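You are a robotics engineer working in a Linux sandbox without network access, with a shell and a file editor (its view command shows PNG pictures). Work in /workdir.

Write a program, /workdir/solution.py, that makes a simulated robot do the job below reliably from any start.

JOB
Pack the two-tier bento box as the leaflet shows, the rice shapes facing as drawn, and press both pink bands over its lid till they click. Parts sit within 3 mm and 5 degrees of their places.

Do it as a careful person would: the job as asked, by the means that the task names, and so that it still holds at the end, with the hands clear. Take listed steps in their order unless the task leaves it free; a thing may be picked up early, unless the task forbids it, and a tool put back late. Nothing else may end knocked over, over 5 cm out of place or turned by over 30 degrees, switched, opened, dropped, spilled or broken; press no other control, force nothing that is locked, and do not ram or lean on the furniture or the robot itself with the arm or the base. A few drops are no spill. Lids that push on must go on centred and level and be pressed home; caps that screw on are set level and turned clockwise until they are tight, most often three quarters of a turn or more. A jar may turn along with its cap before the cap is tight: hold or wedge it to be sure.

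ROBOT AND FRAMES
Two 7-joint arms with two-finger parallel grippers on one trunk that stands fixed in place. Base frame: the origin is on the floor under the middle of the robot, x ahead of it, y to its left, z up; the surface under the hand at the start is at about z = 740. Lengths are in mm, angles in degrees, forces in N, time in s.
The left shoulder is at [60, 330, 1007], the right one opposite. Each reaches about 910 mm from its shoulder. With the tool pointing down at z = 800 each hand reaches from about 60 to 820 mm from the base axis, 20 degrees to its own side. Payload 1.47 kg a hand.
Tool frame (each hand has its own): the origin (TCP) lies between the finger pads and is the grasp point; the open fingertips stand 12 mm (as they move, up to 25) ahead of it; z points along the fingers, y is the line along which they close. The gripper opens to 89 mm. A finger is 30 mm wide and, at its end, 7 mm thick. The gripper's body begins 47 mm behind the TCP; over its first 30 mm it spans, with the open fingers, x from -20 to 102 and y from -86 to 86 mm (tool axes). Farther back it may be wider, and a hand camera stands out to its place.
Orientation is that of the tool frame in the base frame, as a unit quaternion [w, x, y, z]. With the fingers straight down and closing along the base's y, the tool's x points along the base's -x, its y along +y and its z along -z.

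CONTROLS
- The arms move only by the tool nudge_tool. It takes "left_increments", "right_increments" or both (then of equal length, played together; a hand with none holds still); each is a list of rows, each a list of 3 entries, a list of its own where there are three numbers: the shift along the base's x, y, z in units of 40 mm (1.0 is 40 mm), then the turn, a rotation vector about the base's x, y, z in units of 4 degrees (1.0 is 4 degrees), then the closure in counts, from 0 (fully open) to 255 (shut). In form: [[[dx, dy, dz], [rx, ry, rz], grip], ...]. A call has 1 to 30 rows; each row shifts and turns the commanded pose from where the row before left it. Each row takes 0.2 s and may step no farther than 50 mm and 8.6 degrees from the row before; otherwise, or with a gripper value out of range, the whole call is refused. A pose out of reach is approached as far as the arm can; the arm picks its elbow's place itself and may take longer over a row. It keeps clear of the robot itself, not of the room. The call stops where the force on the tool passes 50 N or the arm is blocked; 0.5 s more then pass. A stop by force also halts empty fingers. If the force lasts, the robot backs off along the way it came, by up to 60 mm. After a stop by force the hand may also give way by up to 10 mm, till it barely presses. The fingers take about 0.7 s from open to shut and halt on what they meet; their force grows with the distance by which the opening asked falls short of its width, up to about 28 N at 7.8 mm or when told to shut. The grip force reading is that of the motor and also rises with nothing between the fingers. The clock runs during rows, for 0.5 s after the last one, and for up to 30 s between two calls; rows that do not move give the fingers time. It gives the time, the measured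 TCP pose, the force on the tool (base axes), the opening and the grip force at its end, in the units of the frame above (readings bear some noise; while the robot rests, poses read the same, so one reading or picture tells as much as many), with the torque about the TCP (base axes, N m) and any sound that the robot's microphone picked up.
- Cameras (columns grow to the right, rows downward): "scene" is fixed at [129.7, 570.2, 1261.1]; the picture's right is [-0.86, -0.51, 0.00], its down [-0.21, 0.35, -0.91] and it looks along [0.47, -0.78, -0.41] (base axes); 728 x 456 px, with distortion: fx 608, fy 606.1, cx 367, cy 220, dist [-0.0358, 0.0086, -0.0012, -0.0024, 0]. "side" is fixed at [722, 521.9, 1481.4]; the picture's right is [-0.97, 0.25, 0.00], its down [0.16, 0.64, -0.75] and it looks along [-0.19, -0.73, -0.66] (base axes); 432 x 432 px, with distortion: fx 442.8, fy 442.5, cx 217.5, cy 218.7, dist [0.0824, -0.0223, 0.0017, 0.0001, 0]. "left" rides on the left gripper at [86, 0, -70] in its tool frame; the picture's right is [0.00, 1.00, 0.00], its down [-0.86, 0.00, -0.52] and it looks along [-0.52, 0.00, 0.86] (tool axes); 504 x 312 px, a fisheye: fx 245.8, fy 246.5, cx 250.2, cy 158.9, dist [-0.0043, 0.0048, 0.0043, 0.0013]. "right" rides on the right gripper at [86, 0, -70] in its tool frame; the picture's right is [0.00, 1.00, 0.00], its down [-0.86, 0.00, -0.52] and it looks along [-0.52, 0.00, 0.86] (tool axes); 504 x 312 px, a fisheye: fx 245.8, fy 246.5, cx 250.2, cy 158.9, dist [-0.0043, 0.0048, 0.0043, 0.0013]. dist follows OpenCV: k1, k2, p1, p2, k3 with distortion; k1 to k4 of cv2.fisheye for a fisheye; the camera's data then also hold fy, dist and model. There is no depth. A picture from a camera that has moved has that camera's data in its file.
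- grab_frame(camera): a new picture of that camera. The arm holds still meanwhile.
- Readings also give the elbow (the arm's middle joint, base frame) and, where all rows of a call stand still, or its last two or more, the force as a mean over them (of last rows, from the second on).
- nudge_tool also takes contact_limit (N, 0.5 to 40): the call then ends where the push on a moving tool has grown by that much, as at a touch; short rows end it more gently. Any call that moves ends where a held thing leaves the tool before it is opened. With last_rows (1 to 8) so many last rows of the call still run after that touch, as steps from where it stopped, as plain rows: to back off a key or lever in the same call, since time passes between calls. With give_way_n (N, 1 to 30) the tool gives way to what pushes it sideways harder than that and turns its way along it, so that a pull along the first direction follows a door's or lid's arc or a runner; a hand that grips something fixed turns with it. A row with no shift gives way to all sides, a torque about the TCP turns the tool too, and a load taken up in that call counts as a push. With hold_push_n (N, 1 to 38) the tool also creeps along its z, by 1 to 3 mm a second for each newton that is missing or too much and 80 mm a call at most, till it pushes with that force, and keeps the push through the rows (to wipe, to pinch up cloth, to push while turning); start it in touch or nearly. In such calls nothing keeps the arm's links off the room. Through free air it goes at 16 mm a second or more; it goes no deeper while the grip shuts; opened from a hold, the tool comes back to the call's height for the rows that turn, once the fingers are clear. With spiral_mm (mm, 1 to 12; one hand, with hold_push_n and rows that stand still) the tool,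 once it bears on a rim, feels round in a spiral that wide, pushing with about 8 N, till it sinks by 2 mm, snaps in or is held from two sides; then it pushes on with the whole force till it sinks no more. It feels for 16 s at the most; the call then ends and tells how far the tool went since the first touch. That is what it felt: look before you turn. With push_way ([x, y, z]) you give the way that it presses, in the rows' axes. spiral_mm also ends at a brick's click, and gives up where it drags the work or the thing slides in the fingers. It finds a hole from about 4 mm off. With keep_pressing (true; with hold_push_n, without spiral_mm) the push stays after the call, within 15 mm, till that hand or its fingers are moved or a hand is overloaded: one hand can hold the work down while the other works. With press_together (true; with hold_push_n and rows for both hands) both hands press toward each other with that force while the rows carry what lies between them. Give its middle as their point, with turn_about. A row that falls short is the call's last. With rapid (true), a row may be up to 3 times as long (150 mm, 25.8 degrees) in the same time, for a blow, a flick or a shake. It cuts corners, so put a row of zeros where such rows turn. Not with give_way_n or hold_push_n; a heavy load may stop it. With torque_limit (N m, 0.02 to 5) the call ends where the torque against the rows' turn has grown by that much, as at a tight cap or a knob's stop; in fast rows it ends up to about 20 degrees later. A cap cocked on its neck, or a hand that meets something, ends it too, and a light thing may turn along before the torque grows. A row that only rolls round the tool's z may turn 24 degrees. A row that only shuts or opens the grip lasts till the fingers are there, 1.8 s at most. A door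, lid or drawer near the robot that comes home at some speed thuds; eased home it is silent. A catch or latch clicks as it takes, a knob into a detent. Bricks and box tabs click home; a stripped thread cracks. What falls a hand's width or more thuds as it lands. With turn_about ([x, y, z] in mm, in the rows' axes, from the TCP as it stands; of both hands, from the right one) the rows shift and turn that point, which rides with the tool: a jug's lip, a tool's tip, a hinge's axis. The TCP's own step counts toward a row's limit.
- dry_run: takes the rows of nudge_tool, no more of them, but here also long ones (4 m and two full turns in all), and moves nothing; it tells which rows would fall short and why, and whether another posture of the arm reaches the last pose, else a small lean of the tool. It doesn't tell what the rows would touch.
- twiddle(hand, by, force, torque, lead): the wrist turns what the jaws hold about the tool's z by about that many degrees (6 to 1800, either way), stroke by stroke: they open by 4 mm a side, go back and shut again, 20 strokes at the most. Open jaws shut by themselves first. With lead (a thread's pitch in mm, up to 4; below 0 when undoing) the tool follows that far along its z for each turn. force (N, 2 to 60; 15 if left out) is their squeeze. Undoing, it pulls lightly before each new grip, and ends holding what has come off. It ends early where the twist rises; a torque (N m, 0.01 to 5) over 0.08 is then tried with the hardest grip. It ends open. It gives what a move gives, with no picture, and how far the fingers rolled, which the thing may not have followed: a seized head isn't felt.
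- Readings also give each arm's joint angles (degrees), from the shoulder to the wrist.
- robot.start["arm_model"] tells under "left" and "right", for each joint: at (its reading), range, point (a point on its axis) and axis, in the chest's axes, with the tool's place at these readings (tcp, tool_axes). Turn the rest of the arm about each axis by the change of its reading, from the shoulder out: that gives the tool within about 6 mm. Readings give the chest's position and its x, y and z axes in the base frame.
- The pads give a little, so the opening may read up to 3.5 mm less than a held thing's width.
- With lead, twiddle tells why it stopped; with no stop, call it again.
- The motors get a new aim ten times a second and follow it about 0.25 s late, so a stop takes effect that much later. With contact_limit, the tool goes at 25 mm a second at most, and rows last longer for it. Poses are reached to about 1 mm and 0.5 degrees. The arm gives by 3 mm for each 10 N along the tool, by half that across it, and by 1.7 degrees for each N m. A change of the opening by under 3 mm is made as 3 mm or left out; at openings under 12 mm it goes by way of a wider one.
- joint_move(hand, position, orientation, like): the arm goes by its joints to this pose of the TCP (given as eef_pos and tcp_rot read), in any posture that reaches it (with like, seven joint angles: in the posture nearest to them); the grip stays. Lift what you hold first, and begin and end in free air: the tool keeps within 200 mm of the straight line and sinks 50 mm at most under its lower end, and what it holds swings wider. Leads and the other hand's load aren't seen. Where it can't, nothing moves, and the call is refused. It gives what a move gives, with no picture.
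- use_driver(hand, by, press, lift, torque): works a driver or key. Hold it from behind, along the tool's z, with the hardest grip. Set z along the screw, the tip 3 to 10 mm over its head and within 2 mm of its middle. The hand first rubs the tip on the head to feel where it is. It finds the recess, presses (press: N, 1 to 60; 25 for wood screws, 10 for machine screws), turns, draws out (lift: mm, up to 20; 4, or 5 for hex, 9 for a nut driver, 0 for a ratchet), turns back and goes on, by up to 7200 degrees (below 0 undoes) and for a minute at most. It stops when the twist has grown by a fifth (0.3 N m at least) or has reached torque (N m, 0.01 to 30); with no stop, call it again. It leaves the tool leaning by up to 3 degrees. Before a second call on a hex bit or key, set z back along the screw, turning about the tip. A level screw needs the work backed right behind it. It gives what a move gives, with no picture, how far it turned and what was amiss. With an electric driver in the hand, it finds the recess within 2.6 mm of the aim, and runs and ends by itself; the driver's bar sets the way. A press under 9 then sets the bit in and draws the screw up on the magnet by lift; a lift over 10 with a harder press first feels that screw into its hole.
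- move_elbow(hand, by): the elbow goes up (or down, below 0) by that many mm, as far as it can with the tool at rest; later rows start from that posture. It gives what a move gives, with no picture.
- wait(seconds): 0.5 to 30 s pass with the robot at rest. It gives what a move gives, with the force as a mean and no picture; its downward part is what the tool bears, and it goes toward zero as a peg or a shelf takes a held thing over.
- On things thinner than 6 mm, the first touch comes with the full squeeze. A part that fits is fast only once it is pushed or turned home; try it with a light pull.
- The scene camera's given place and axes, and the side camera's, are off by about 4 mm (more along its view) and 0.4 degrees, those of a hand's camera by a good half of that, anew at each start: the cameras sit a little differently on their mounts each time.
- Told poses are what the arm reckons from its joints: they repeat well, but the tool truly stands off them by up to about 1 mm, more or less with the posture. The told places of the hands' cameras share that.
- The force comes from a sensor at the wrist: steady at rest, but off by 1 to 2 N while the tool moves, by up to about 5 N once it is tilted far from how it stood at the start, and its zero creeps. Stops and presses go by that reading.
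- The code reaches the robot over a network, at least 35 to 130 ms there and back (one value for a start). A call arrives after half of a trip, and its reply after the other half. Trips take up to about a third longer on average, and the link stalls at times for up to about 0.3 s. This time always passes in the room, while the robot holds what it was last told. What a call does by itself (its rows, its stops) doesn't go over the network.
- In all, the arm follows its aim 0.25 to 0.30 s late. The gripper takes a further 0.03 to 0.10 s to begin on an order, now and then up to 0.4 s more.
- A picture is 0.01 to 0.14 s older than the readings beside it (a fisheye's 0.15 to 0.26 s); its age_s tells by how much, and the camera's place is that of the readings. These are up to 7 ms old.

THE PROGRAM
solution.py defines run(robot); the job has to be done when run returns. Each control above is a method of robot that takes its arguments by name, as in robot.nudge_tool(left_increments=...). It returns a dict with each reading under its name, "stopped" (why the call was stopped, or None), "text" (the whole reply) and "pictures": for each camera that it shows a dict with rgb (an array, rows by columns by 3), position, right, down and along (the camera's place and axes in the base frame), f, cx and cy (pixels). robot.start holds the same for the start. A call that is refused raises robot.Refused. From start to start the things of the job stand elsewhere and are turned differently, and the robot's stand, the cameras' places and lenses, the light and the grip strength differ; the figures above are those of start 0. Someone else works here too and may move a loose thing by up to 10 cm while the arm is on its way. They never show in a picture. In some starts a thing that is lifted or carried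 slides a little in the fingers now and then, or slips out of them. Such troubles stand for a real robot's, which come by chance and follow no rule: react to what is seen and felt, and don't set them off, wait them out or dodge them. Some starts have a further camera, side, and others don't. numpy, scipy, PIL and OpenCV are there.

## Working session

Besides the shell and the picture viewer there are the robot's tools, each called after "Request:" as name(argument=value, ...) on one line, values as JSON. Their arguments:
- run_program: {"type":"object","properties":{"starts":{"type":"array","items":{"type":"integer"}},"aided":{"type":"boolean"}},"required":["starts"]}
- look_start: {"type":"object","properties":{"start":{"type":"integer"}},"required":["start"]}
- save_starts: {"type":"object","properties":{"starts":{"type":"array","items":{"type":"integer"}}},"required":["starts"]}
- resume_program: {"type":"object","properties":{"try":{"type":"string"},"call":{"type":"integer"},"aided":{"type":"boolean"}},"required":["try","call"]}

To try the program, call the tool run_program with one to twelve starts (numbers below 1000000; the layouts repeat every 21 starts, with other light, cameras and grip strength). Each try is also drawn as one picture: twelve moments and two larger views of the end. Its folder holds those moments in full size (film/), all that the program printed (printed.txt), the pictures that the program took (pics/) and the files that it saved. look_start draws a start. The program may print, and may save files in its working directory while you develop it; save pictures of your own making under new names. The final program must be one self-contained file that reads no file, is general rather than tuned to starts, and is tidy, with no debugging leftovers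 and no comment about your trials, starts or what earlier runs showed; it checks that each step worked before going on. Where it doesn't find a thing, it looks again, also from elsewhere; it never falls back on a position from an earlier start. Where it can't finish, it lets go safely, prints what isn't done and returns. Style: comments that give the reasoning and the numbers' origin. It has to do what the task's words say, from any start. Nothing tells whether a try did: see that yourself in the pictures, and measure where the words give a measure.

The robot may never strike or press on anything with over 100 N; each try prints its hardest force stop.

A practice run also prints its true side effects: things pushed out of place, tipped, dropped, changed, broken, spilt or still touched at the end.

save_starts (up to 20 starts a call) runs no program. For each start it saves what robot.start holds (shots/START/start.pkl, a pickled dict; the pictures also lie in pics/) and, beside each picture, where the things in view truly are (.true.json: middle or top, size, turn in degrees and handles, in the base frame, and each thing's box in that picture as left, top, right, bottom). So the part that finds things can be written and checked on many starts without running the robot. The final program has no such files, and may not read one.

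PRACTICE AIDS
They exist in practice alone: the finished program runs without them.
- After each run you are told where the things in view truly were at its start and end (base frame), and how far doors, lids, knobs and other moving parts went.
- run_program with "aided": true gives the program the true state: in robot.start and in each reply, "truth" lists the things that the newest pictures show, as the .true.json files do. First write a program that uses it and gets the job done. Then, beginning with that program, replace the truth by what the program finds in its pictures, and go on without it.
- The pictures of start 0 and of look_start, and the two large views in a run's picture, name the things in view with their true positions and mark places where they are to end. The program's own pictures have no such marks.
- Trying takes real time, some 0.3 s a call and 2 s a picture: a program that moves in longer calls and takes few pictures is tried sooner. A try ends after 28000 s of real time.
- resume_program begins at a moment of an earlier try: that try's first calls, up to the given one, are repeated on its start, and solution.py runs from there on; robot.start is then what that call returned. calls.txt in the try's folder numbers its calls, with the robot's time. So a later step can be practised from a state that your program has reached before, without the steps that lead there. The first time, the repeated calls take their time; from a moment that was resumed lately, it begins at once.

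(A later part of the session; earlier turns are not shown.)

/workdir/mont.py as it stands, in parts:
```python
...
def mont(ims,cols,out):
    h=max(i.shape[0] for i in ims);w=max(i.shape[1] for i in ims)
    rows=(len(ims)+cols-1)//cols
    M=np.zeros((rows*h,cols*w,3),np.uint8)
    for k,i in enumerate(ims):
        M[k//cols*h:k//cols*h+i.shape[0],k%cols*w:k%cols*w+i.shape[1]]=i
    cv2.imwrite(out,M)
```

```bash
cd /workdir; ls; cat xlib.py; cat cam.py; cat e6.py; cat mk.sh
```

```text
cal.py
cam.py
e1.py
e2.py
e3.py
e4.py
e5.py
e6.py
fcal.py
mk.sh
mont.py
pics
runs
shots
solution.py
start0
t.py
tr.py
v
xlib.py
import numpy as np, time, pickle
from scipy.spatial.transform import Rotation as Rot
DOWN=np.array([[-1.,0,0],[0,1,0],[0,0,-1]])
def q2R(q): return Rot.from_quat([q[1],q[2],q[3],q[0]]).as_matrix()
def R2q(R):
    q=Rot.from_matrix(R).as_quat(); return [float(q[3]),float(q[0]),float(q[1]),float(q[2])]
def Rz(a): return Rot.from_euler('z',a,degrees=True).as_matrix()
def Ry(a): return Rot.from_euler('y',a,degrees=True).as_matrix()
def Rx(a): return Rot.from_euler('x',a,degrees=True).as_matrix()
class Arm:
    def __init__(s,S,h): s.S=S;s.h=h;s.grip=0
    @property
    def p(s): return np.array(s.S['r'][s.h+'_eef_pos'],float)
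    @property
    def R(s): return q2R(s.S['r'][s.h+'_tcp_rot'])
    @property
    def F(s): return np.array(s.S['r'][s.h+'_wrist_force'],float)
    @property
    def w(s): return s.S['r'][s.h+'_grip_width']
    def rows(s,p,R,step=40,rstep=8,grip=None):
        d=np.asarray(p,float)-s.p; rv=Rot.from_matrix(R@s.R.T).as_rotvec(degrees=True)
        n=int(max(1,np.ceil(np.linalg.norm(d)/step),np.ceil(np.linalg.norm(rv)/rstep)))
        return [[list(map(float,d/n/40)),list(map(float,rv/n/4)),int(s.grip)] for _ in range(n)]
    def play(s,rows,**kw):
        for i in range(0,len(rows),30):
            t=time.time()
            r=s.S['robot'].nudge_tool(**{s.h+'_increments':rows[i:i+30]},**kw); s.S['r']=r
            print(f"{s.h} t={r['time_s']} p={s.p} rv={np.round(Rot.from_matrix(s.R@DOWN.T).as_rotvec(degrees=True),1)} F={s.F} w={s.w} gf={r[s.h+'_grasp_force']} stop={r['stopped']} q={r[s.h+'_joint angles']} real={time.time()-t:.1f}")
            if r['stopped']: print(r['text'][:600]);break
        return r
    def go(s,p,R=None,step=40,grip=None,rstep=8,**kw):
        if grip is not None: s.grip=grip
        return s.play(s.rows(p,s.R if R is None else R,step,rstep),**kw)
    def setgrip(s,g,n=1):
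        s.grip=g; return s.play([[[0,0,0],[0,0,0],int(g)]]*n)
    def look(s,cam=None):
        t=time.time()
        r=s.S['robot'].grab_frame(camera=cam or s.h); print('look',cam or s.h,f'real={time.time()-t:.1f}'); s.S['last']=r
        return r['pictures'][cam or s.h]
def setup(robot):
    S={'robot':robot,'r':robot.start}
    return S,Arm(S,'left'),Arm(S,'right')
def viewpose(t,d,yaw=0,tilt=0,off=8):
    Rt=Rz(yaw)@Ry(-tilt)@DOWN
    a=np.radians(31-off); dirc=-np.sin(a)*Rt[:,0]+np.cos(a)*Rt[:,2]
    c=np.asarray(t,float)-dirc*d
    return c-86*Rt[:,0]+70*Rt[:,2],Rt
def jm(A,p,R,like=None):
    kw={} if like is None else {'like':like}
    try:
        r=A.S['robot'].joint_move(hand=A.h,position=[float(v) for v in p],orientation=R2q(R),**kw); A.S['r']=r
        print('jm',A.h,r['time_s'],A.p,r[A.h+'_joint angles'],r['stopped'])
    except Exception as e: print('jm refused',e)

SH={'left':np.array([60.,330,1007]),'right':np.array([60.,-330,1007])}
UPPER=np.array([52.5,0,293.]);FORE=np.array([-77.5,0,342.5]);HAND=np.array([-76.,0,246.8])
FLIP=np.diag([-1.,-1,1])
def rzs(a):
    c,s=np.cos(a),np.sin(a);o=np.zeros_like(c);return np.stack([c,-s,o,s,c,o,o,o,o+1],-1).reshape(np.shape(a)+(3,3))
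def rys(a):
    c,s=np.cos(a),np.sin(a);o=np.zeros_like(c);return np.stack([c,o,s,o,o+1,o,-s,o,c],-1).reshape(np.shape(a)+(3,3))
def sgn(h): return np.array([-1,1,-1,1,-1,1,-1.]) if h=='left' else np.ones(7)
def fk(h,q):
    q=np.radians(np.asarray(q,float)*sgn(h))
    R3=rzs(q[0])@rys(q[1])@rzs(q[2]);e=SH[h]+R3@UPPER
    R4=R3@rys(q[3]);w=e+R4@FORE;R6=R4@rzs(q[4])@rys(q[5])
    return w+R6@HAND,R6@rzs(q[6])@FLIP,e,w
def ik(h,p,R,near=None):
    q7=np.radians(np.tile(np.arange(-165,165.1,1.5),2));br=np.repeat([1,-1],len(q7)//2)
    R6=R@FLIP@rzs(-q7);D=p-R6@HAND-SH[h];d2=(D*D).sum(1)
    a,b=np.linalg.norm(UPPER),np.linalg.norm(FORE)
    c=(d2-a*a-b*b)/(2*a*b);ok=np.abs(c)<1
    q4=np.arctan2(52.5,293)+np.arctan2(77.5,342.5)+np.arccos(np.clip(c,-1,1))
    D4=rys(-q4)@UPPER+FORE;D6=np.einsum('nji,nj->ni',R6,D)
    m=np.hypot(D6[:,0],D6[:,2]);k=D4[:,2]/m;ok&=np.abs(k)<=1.0005
    q6=np.arctan2(-D6[:,0],D6[:,2])+br*np.arccos(np.clip(k,-1,1));q6=(q6+np.pi*.6)%(2*np.pi)-np.pi*.6
    R5=R6@rys(-q6);D5=np.einsum('nji,nj->ni',R5,D)
    q5=np.arctan2(-D5[:,1]*np.sign(D4[:,0]),D5[:,0]*np.sign(D4[:,0]))
    R3=R5@rzs(-q5)@rys(-q4);s=np.where(R3[:,2,0]*0+np.einsum('ni,ni->n',R3[:,:2,2],D[:,:2])>=0,1,-1)
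    q2=s*np.arccos(np.clip(R3[:,2,2],-1,1));q1=np.arctan2(s*R3[:,1,2],s*R3[:,0,2]);q3=np.arctan2(s*R3[:,2,1],-s*R3[:,2,0])
    Q=np.degrees(np.stack([q1,q2,q3,q4,q5,q6,q7],1));E=SH[h]+R3@UPPER
    ok&=(np.abs(Q[:,[0,2,4]])<165).all(1)&(np.abs(Q[:,1])<110)&(Q[:,3]<170)&(Q[:,5]>-85)&(Q[:,5]<165)
    if not ok.any(): return None
    n=np.cross(D,[0,0,1.]);n/=np.linalg.norm(n,axis=1)[:,None]
    side=np.einsum('ni,ni->n',E-SH[h],n)
    cost=np.abs(side)+(1300-E[:,2])*.5+np.maximum(np.abs(Q[:,6])-145,0)*4+(E[:,1]<-450)*1e3
    cost[~ok]=1e9;i=np.argmin(cost)
    return Q[i]*sgn(h)
def jgo(A,p,R):
    q=ik(A.h,np.asarray(p,float),R)
    if q is None: print('NO IK',p); return False
    print('ik',np.round(q,1)); jm(A,p,R,[float(v) for v in q]); return True
import numpy as np, cv2, json
def loadpic(p):
    d=json.load(open(p[:-4]+'.json')); d={k:(np.array(v,float) if isinstance(v,list) else v) for k,v in d.items()}
    d['rgb']=cv2.imread(p)[:,:,::-1].copy(); return d
def axes(c):
    R=np.array([c['right'],c['down'],c['along']],float)
    u,s,vt=np.linalg.svd(R); return u@vt
def proj(c,P):
    P=np.asarray(P,float); sh=P.shape[:-1]
    Q=(P.reshape(-1,3)-c['position'])@axes(c).T
    k=c['dist']
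    if c['model']=='fisheye':
        r=np.hypot(Q[:,0],Q[:,1]); th=np.arctan2(r,Q[:,2]); t2=th*th
        td=th*(1+t2*(k[0]+t2*(k[1]+t2*(k[2]+t2*k[3])))); s=td/np.maximum(r,1e-9)
        x=Q[:,0]*s;y=Q[:,1]*s
    else:
        a=Q[:,0]/Q[:,2];b=Q[:,1]/Q[:,2];r2=a*a+b*b;g=1+r2*(k[0]+r2*(k[1]+r2*k[4]))
        x=a*g+2*k[2]*a*b+k[3]*(r2+2*a*a);y=b*g+k[2]*(r2+2*b*b)+2*k[3]*a*b
    return np.stack([c['f']*x+c['cx'],c['fy']*y+c['cy']],-1).reshape(sh+(2,))
def ray(c,uv):
    uv=np.asarray(uv,float); sh=uv.shape[:-1]; uv=uv.reshape(-1,2)
    x=(uv[:,0]-c['cx'])/c['f'];y=(uv[:,1]-c['cy'])/c['fy'];k=c['dist']
    if c['model']=='fisheye':
        td=np.hypot(x,y);th=td.copy()
        for _ in range(8):
            t2=th*th; th=td/(1+t2*(k[0]+t2*(k[1]+t2*(k[2]+t2*k[3]))))
        s=np.sin(th)/np.maximum(td,1e-9); Q=np.stack([x*s,y*s,np.cos(th)],-1)
    else:
        a,b=x.copy(),y.copy()
        for _ in range(8):
            r2=a*a+b*b;g=1+r2*(k[0]+r2*(k[1]+r2*k[4]))
            a,b=(x-2*k[2]*a*b-k[3]*(r2+2*a*a))/g,(y-k[2]*(r2+2*b*b)-2*k[3]*a*b)/g
        Q=np.stack([a,b,np.ones_like(a)],-1);Q/=np.linalg.norm(Q,axis=1,keepdims=True)
    return (Q@axes(c)).reshape(sh+(3,))
def onz(c,uv,z):
    d=ray(c,uv); t=(z-c['position'][2])/d[...,2]; return c['position']+d*t[...,None]
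def tri(obs):
    A=np.zeros((3,3));b=np.zeros(3)
    for c,uv in obs:
        d=ray(c,uv);M=np.eye(3)-np.outer(d,d);A+=M;b+=M@c['position']
    return np.linalg.solve(A,b)
def plane(c,o,u,v,nu,nv):
    g=np.mgrid[0:nv,0:nu].astype(float)
    P=np.asarray(o)+g[1][...,None]*np.asarray(u)+g[0][...,None]*np.asarray(v)
    m=proj(c,P).astype(np.float32)
    return cv2.remap(c['rgb'],m[...,0],m[...,1],cv2.INTER_CUBIC)
def run(robot):
    S,L,Rr=setup(robot)
    def J(A,p,yaw,tilt=0,look=True):
        R=Rz(yaw)@Ry(-tilt)@DOWN;q=ik(A.h,np.array(p,float),R)
        if q is None: print('no ik',p);return
        try: S['r']=robot.joint_move(hand=A.h,position=[float(v) for v in p],orientation=R2q(R),like=[float(v) for v in q])
        except robot.Refused as e: print('ref',p,e);return
        if S['r']['stopped']: print(p,S['r']['stopped'])
        if look: robot.wait(seconds=.5);robot.grab_frame(camera=A.h)
    S['r']=robot.nudge_tool(right_increments=Rr.rows([400,-300,1040],Rr.R))
    J(Rr,[320,-300,1000],270,look=False)
    J(L,[430,60,990],90)
    J(L,[690,190,970],90)
    J(L,[690,170,970],270)
    J(L,[430,120,990],270)
    J(L,[320,380,1000],270,look=False)
    J(Rr,[430,-340,990],270)
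    J(Rr,[430,-130,990],270)
    J(Rr,[640,-90,970],270)
    J(Rr,[720,-280,960],270)
    J(Rr,[600,-380,960],270)
    J(Rr,[720,-340,960],25,8)
    J(Rr,[690,-140,970],40,5)
    J(Rr,[540,-250,990],90)
    J(Rr,[400,-300,990],30)
cat xlib.py $1 > solution.py
```

```bash
cd /workdir; cat fcal.py; cat e5.py; cat tr.py mont.py; ls runs; ls runs/010_start1 runs/010_start1/pics
```

```text
from cam import *
from scipy.spatial.transform import Rotation as Rot
from scipy.optimize import least_squares
from scipy.ndimage import map_coordinates
import glob
def rundir(s): return [d for d in glob.glob(f'runs/0*_start{s}') if d[5:8] in('009','010','011')][0]
A=np.arcsin(0.5174)
def toolcam(c,x):
    R=np.array([[0,1.,0],[-np.cos(A),0,-np.sin(A)],[-np.sin(A),0,np.cos(A)]])
    d=dict(c);d['position']=np.array([85.3,0,-69.8])+x[:3]@R
    d['right'],d['down'],d['along']=Rot.from_rotvec(np.radians(x[3:6])).as_matrix()@R
    return d
def lines(g,w=88.8):
    h=w/2;zt=12.5;L=[]
    for s in(-1,1):
        L+=[((-12,s*h,zt+g[0]),(9,s*h,zt+g[0]),s,20),
            ((-15+g[1],s*h,zt-4),(-15+g[1],s*h,zt-30),s,24),
            ((15+g[2],s*(h+7+g[4]),zt-28),(15+g[2],s*(h+7+g[4]),zt-3),s,30),
            ((15+g[2],s*(h+5.6),zt+g[3]),(15+g[2],s*(h+3.2),zt+g[3]),s,5)]
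    P=[];T=[];S=[]
    for a,b,s,n in L:
        a=np.array(a,float);b=np.array(b,float);t=np.linspace(0,1,n)[:,None]
        P.append(a+(b-a)*t);T.append(np.tile((b-a)/np.linalg.norm(b-a),(n,1)));S.append(np.full(n,s))
    return np.vstack(P),np.vstack(T),np.concatenate(S)
def measure(c,gray,x,g,sr):
    d=toolcam(c,x);P,T,S=lines(g);u=proj(d,P);t=proj(d,P+T*.5)-u;t/=np.linalg.norm(t,axis=1)[:,None]
    n=np.c_[-t[:,1],t[:,0]]
    ctr=proj(d,np.c_[0*S+5,S*47,0*S-5.]);n*=np.sign(((u-ctr)*n).sum(1))[:,None]
    s=np.arange(-sr-1,sr+1.01,.25);q=u[:,None]+n[:,None]*s[:,None]
    pr=map_coordinates(gray,[q[...,1],q[...,0]],order=3);gr=pr[:,6:]-pr[:,:-6];s=s[3:-3]
    k=np.clip(gr.argmax(1),1,len(s)-2);i=np.arange(len(k));a,b,cc=gr[i,k-1],gr[i,k],gr[i,k+1]
    off=s[k]+.25*np.clip((a-cc)/(2*(a-2*b+cc)-1e-9),-1,1)
    return u+n*off[:,None],n
def resid(c,x,g,m):
    return ((proj(toolcam(c,x),lines(g)[0])-m[0])*m[1]).sum(1)
def fit(c,gray,g):
    x=np.zeros(6)
    for sr in (10,4,2):
        m=measure(c,gray,x,g,sr)
        x=least_squares(lambda x:np.r_[resid(c,x,g,m),x[:3]/2.5*.5,x[3:]/.25*.5],x,loss='soft_l1',f_scale=.5).x
    return x,m
if __name__=='__main__':
    np.set_printoptions(precision=2,suppress=True,linewidth=200)
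    D=[]
    for s in range(21):
        for h in('left','right'):
            cs=[loadpic(f) for f in sorted(glob.glob(rundir(s)+f'/pics/*{h}.png'))]
            D.append((cs[0],np.mean([c['rgb'].astype(float).mean(2) for c in cs],0)))
    g=np.array([-.5,0,1,0,0.])
    for it in range(4):
        F=[fit(c,gr,g) for c,gr in D]
        X=np.array([f[0] for f in F])
        def r(v):
            return np.concatenate([resid(c,f[0]+np.r_[v[5:8],0,0,0],v[:5],f[1]) for (c,_),f in zip(D,F)]+[(X[:,:3].mean(0)+v[5:8])*3,v[:5]*3])
        v=least_squares(r,np.r_[g,0,0,0],loss='soft_l1',f_scale=.5).x;g=v[:5]
        print(g,X.mean(0),X.std(0),np.median(np.abs(r(v))))
    print(X[:6])
    e=np.array([resid(c,f[0],g,f[1]) for (c,_),f in zip(D,F)]);print(np.median(e,0)[:79])
    import pickle
    from xlib import q2R
    for s in range(3):
      d=pickle.load(open(f'shots/{s}/start.pkl','rb'))
      for h in('left','right'):
        R=q2R(d[h+'_tcp_rot']);c=d['pictures'][h];print((c['position']-d[h+'_eef_pos'])@R,c['along']@R*100)
class A2:
    def __init__(s,A): s.A=A
    def jump(s,p,R):
        s.p=np.array(p,float);s.R=R;q=ik(s.A.h,s.p,R)
        s.A.S['r']=s.A.S['robot'].joint_move(hand=s.A.h,position=[float(v) for v in p],orientation=R2q(R),like=[float(v) for v in q])
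    def go(s,p,R,step=40,still=0,**kw):
        d=np.asarray(p,float)-s.p; rv=Rot.from_matrix(R@s.R.T).as_rotvec(degrees=True)
        n=int(max(1,np.ceil(np.linalg.norm(d)/step),np.ceil(np.linalg.norm(rv)/8)))
        rows=[[list(map(float,d/n/40)),list(map(float,rv/n/4)),int(s.A.grip)] for _ in range(n)]+[[[0,0,0],[0,0,0],int(s.A.grip)]]*still
        s.A.S['r']=s.A.S['robot'].nudge_tool(**{s.A.h+'_increments':rows},**kw);s.p=np.array(p,float);s.R=R
    def wait(s,t=.5): s.A.S['r']=s.A.S['robot'].wait(seconds=t)
    def err(s): return np.round(np.r_[s.A.p-s.p,Rot.from_matrix(s.A.R@s.R.T).as_rotvec(degrees=True)],1)
def run(robot):
    S,L,Rr=setup(robot);l=A2(L);r=A2(Rr)
    l.jump([400,300,1000],Rz(-90)@DOWN)
    for z in (860,950):
      for yaw in (75,135,195,255,315,345)[::1 if z==860 else -1]:
        r.jump([350,-130,z],Rz(yaw)@DOWN);e=r.err();r.wait();print('J',e,r.err())
        robot.grab_frame(camera='right')
    rng=np.random.default_rng(0)
    P=np.array([670,-125,880.]);R=Rz(180)@DOWN
    r.jump(P,R)
    for step,still in ((40,0),(40,2),(3,0),(1,0)):
      E=[]
      for i in range(6):
        p=P+np.r_[rng.uniform(-1,1,2),0]
        r.go(p+[0,0,10],R);r.go(p,R,step,still);E.append(r.err())
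      print(step,still,np.array(E).tolist())
import json,glob,sys
def truth(s):
    T={}
    for f in glob.glob(f'shots/{s}/pics/*.true.json'):
        d=json.load(open(f))
        for t in d['things']:
            T[(t['name'],tuple(t['centre']))]=t
    return sorted(T.values(),key=lambda t:t['name'])
if __name__=='__main__':
  for s in sys.argv[1:]:
    print('--',s)
    for t in truth(s): print('  ',t['name'],t['centre'],t['size'],t['yaw'],t['tilt'],t['foot_top_z'],{k:v for k,v in t.items() if k not in('name','centre','size','yaw','tilt','foot_top_z','box')})
import sys,cv2,numpy as np
def mont(ims,cols,out):
    h=max(i.shape[0] for i in ims);w=max(i.shape[1] for i in ims)
    rows=(len(ims)+cols-1)//cols
    M=np.zeros((rows*h,cols*w,3),np.uint8)
    for k,i in enumerate(ims):
        M[k//cols*h:k//cols*h+i.shape[0],k%cols*w:k%cols*w+i.shape[1]]=i
    cv2.imwrite(out,M)
003_start0
004_start0
005_start12
006_start0
007_start0
008_start0
009_start0
009_start2
010_start1
010_start10
010_start11
010_start12
010_start3
010_start4
010_start5
010_start6
010_start7
010_start8
010_start9
011_start13
011_start14
011_start15
011_start16
011_start17
011_start18
011_start19
011_start20
runs/010_start1:
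calls.txt
film
film.png
pics
printed.txt
solution.py

runs/010_start1/pics:
000_left.json
000_left.png
000_right.json
000_right.png
000_scene.json
000_scene.png
000_side.json
000_side.png
006_left.json
006_left.png
010_left.json
010_left.png
014_left.json
014_left.png
017_left.json
017_left.png
022_right.json
022_right.png
026_right.json
026_right.png
029_right.json
029_right.png
033_right.json
033_right.png
036_right.json
036_right.png
040_right.json
040_right.png
043_right.json
043_right.png
047_right.json
047_right.png
050_right.json
050_right.png
```

View /workdir/start0/pics/000_scene.png

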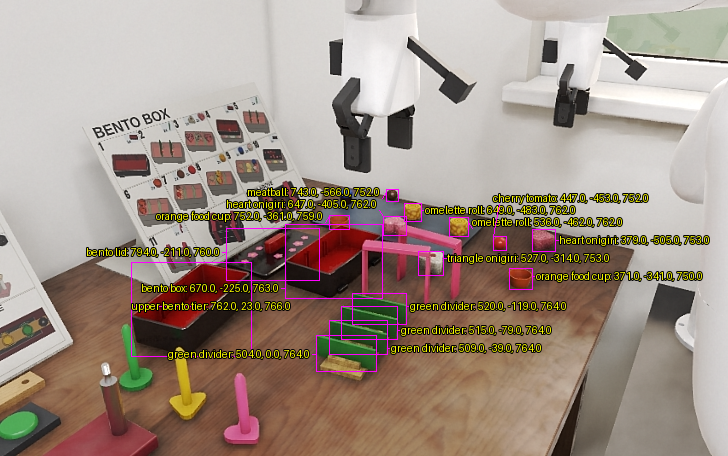

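```bash
cd /workdir; python tr.py 0; ls runs/004_start0/pics runs/006_start0/pics | grep png; python -c "
import cv2,glob
from mont import mont
mont([cv2.imread(f) for f in sorted(glob.glob('runs/009_start0/pics/*.png'))[4:]][:12],3,'v/a.png')"
```

```text
-- 0
   bento box [670.0, -225.0, 763.0] [174.0, 108.0, 45.0] -90.0 0 [740.0, 785.0] {}
   bento lid [794.0, -211.0, 760.0] [174.0, 96.0, 39.0] -90.0 0 [740.0, 779.0] {}
   cherry tomato [447.0, -453.0, 752.0] [27.0, 27.0, 24.0] -81.0 0 [740.0, 764.0] {}
   green divider [504.0, 0.0, 764.0] [4.0, 87.0, 33.0] -82.0 0 [748.0, 781.0] {}
   green divider [509.0, -39.0, 764.0] [4.0, 87.0, 33.0] -82.0 0 [748.0, 781.0] {}
   green divider [515.0, -79.0, 764.0] [4.0, 87.0, 33.0] -82.0 0 [748.0, 781.0] {}
   green divider [520.0, -119.0, 764.0] [4.0, 87.0, 33.0] -82.0 0 [748.0, 781.0] {}
   heart onigiri [647.0, -405.0, 762.0] [45.0, 41.0, 26.0] 13.0 0 [749.0, 776.0] {}
   heart onigiri [379.0, -505.0, 753.0] [45.0, 41.0, 26.0] -75.0 0 [740.0, 767.0] {}
   meatball [743.0, -566.0, 752.0] [27.0, 27.0, 25.0] -60.0 0 [740.0, 765.0] {}
   omelette roll [649.0, -483.0, 762.0] [36.0, 36.0, 26.0] -76.0 0 [749.0, 775.0] {}
   omelette roll [536.0, -462.0, 762.0] [36.0, 36.0, 26.0] -120.0 0 [749.0, 775.0] {}
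   orange food cup [371.0, -341.0, 750.0] [39.0, 39.0, 20.0] 97.0 0 [740.0, 760.0] {}
   orange food cup [752.0, -361.0, 759.0] [39.0, 39.0, 20.0] -114.0 0 [749.0, 769.0] {}
   triangle onigiri [527.0, -314.0, 753.0] [45.0, 41.0, 26.0] -70.0 0 [740.0, 766.0] {}
   upper bento tier [762.0, 23.0, 766.0] [174.0, 96.0, 51.0] 99.0 0 [740.0, 791.0] {}
000_left.png
000_right.png
000_scene.png
000_side.png
005_right.png
007_right.png
009_right.png
011_right.png
014_right.png
016_right.png
018_right.png
020_right.png
023_right.png
025_right.png
000_left.png
000_right.png
000_scene.png
000_side.png
006_right.png
010_right.png
013_right.png
017_right.png
022_right.png
027_right.png
032_right.png
036_right.png
041_right.png
046_right.png
051_right.png
055_right.png
060_right.png
066_left.png
071_left.png
076_left.png
```

View /workdir/v/a.png

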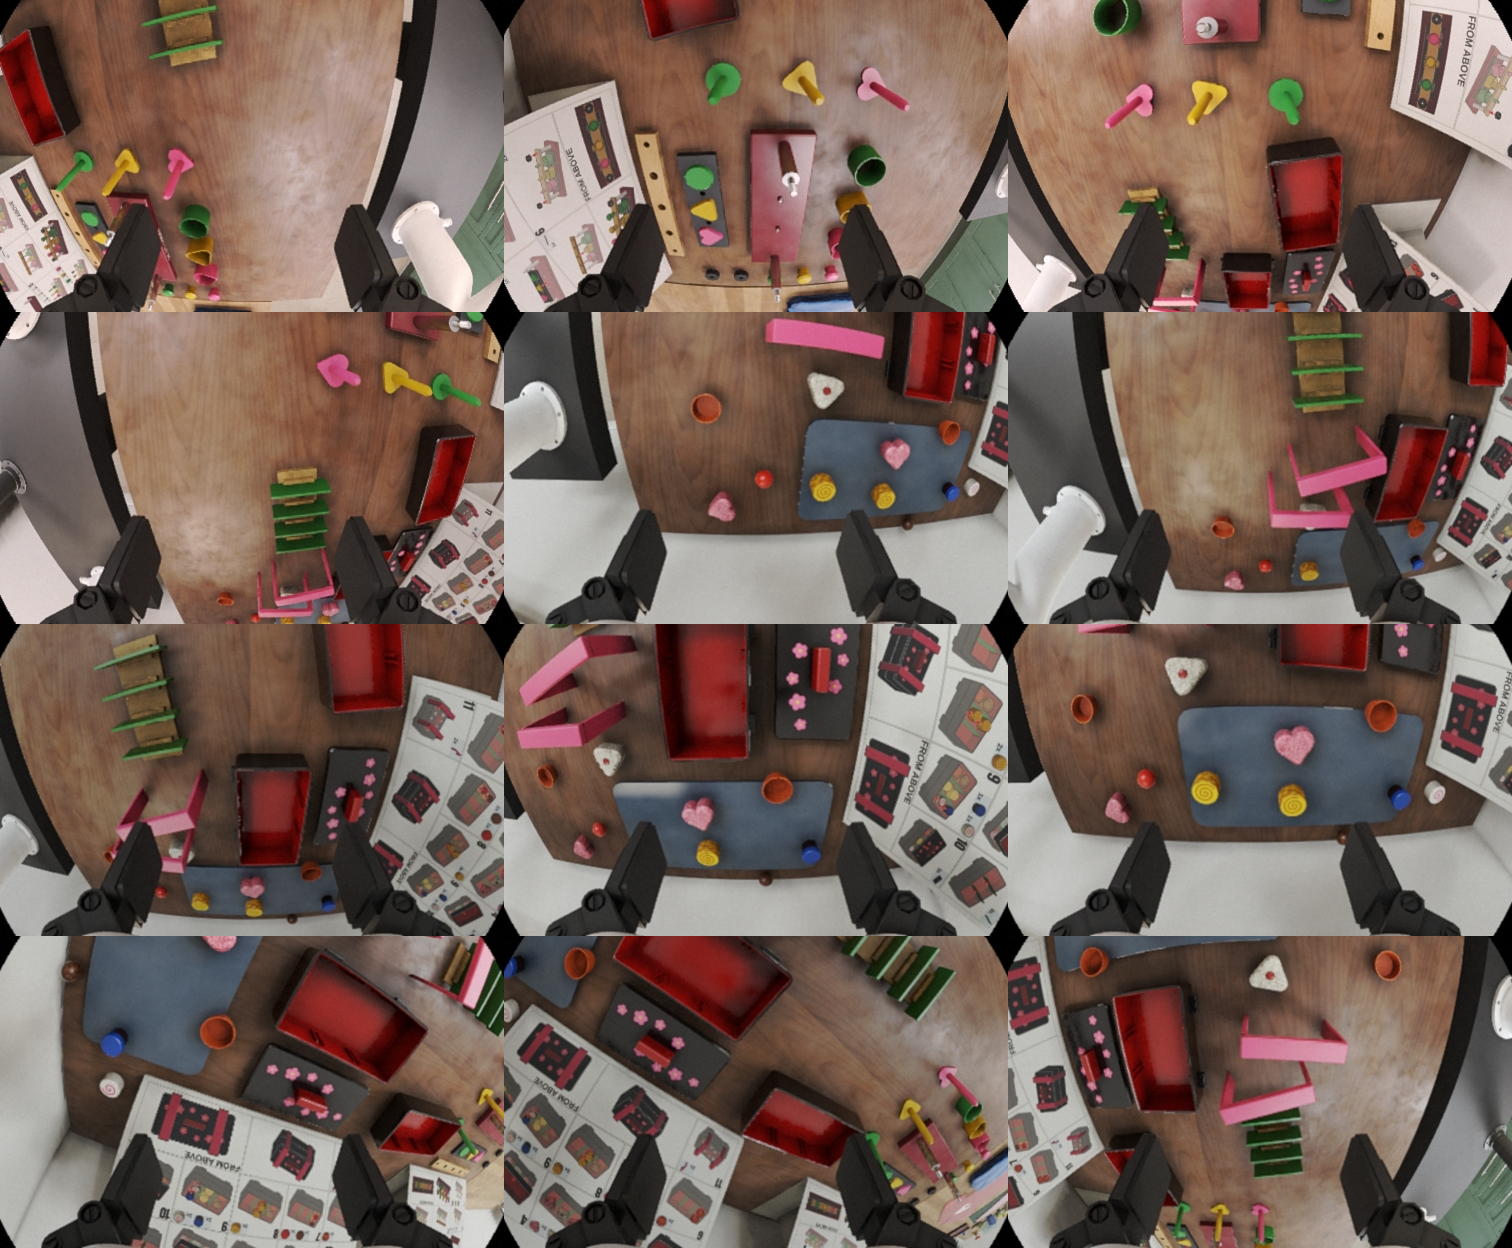

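```bash
cd /workdir; ls v | head -80; python -c "
import cv2,glob
from mont import mont
mont([cv2.imread(f) for f in sorted(glob.glob('runs/004_start0/pics/*.png'))[4:]][:9],3,'v/a.png')
mont([cv2.imread(f) for f in sorted(glob.glob('runs/006_start0/pics/*.png'))[4:]][:15],3,'v/b.png')"
```

```text
a.png
b.png
c.png
l0.png
l1.png
m0.png
m1.png
m2.png
```

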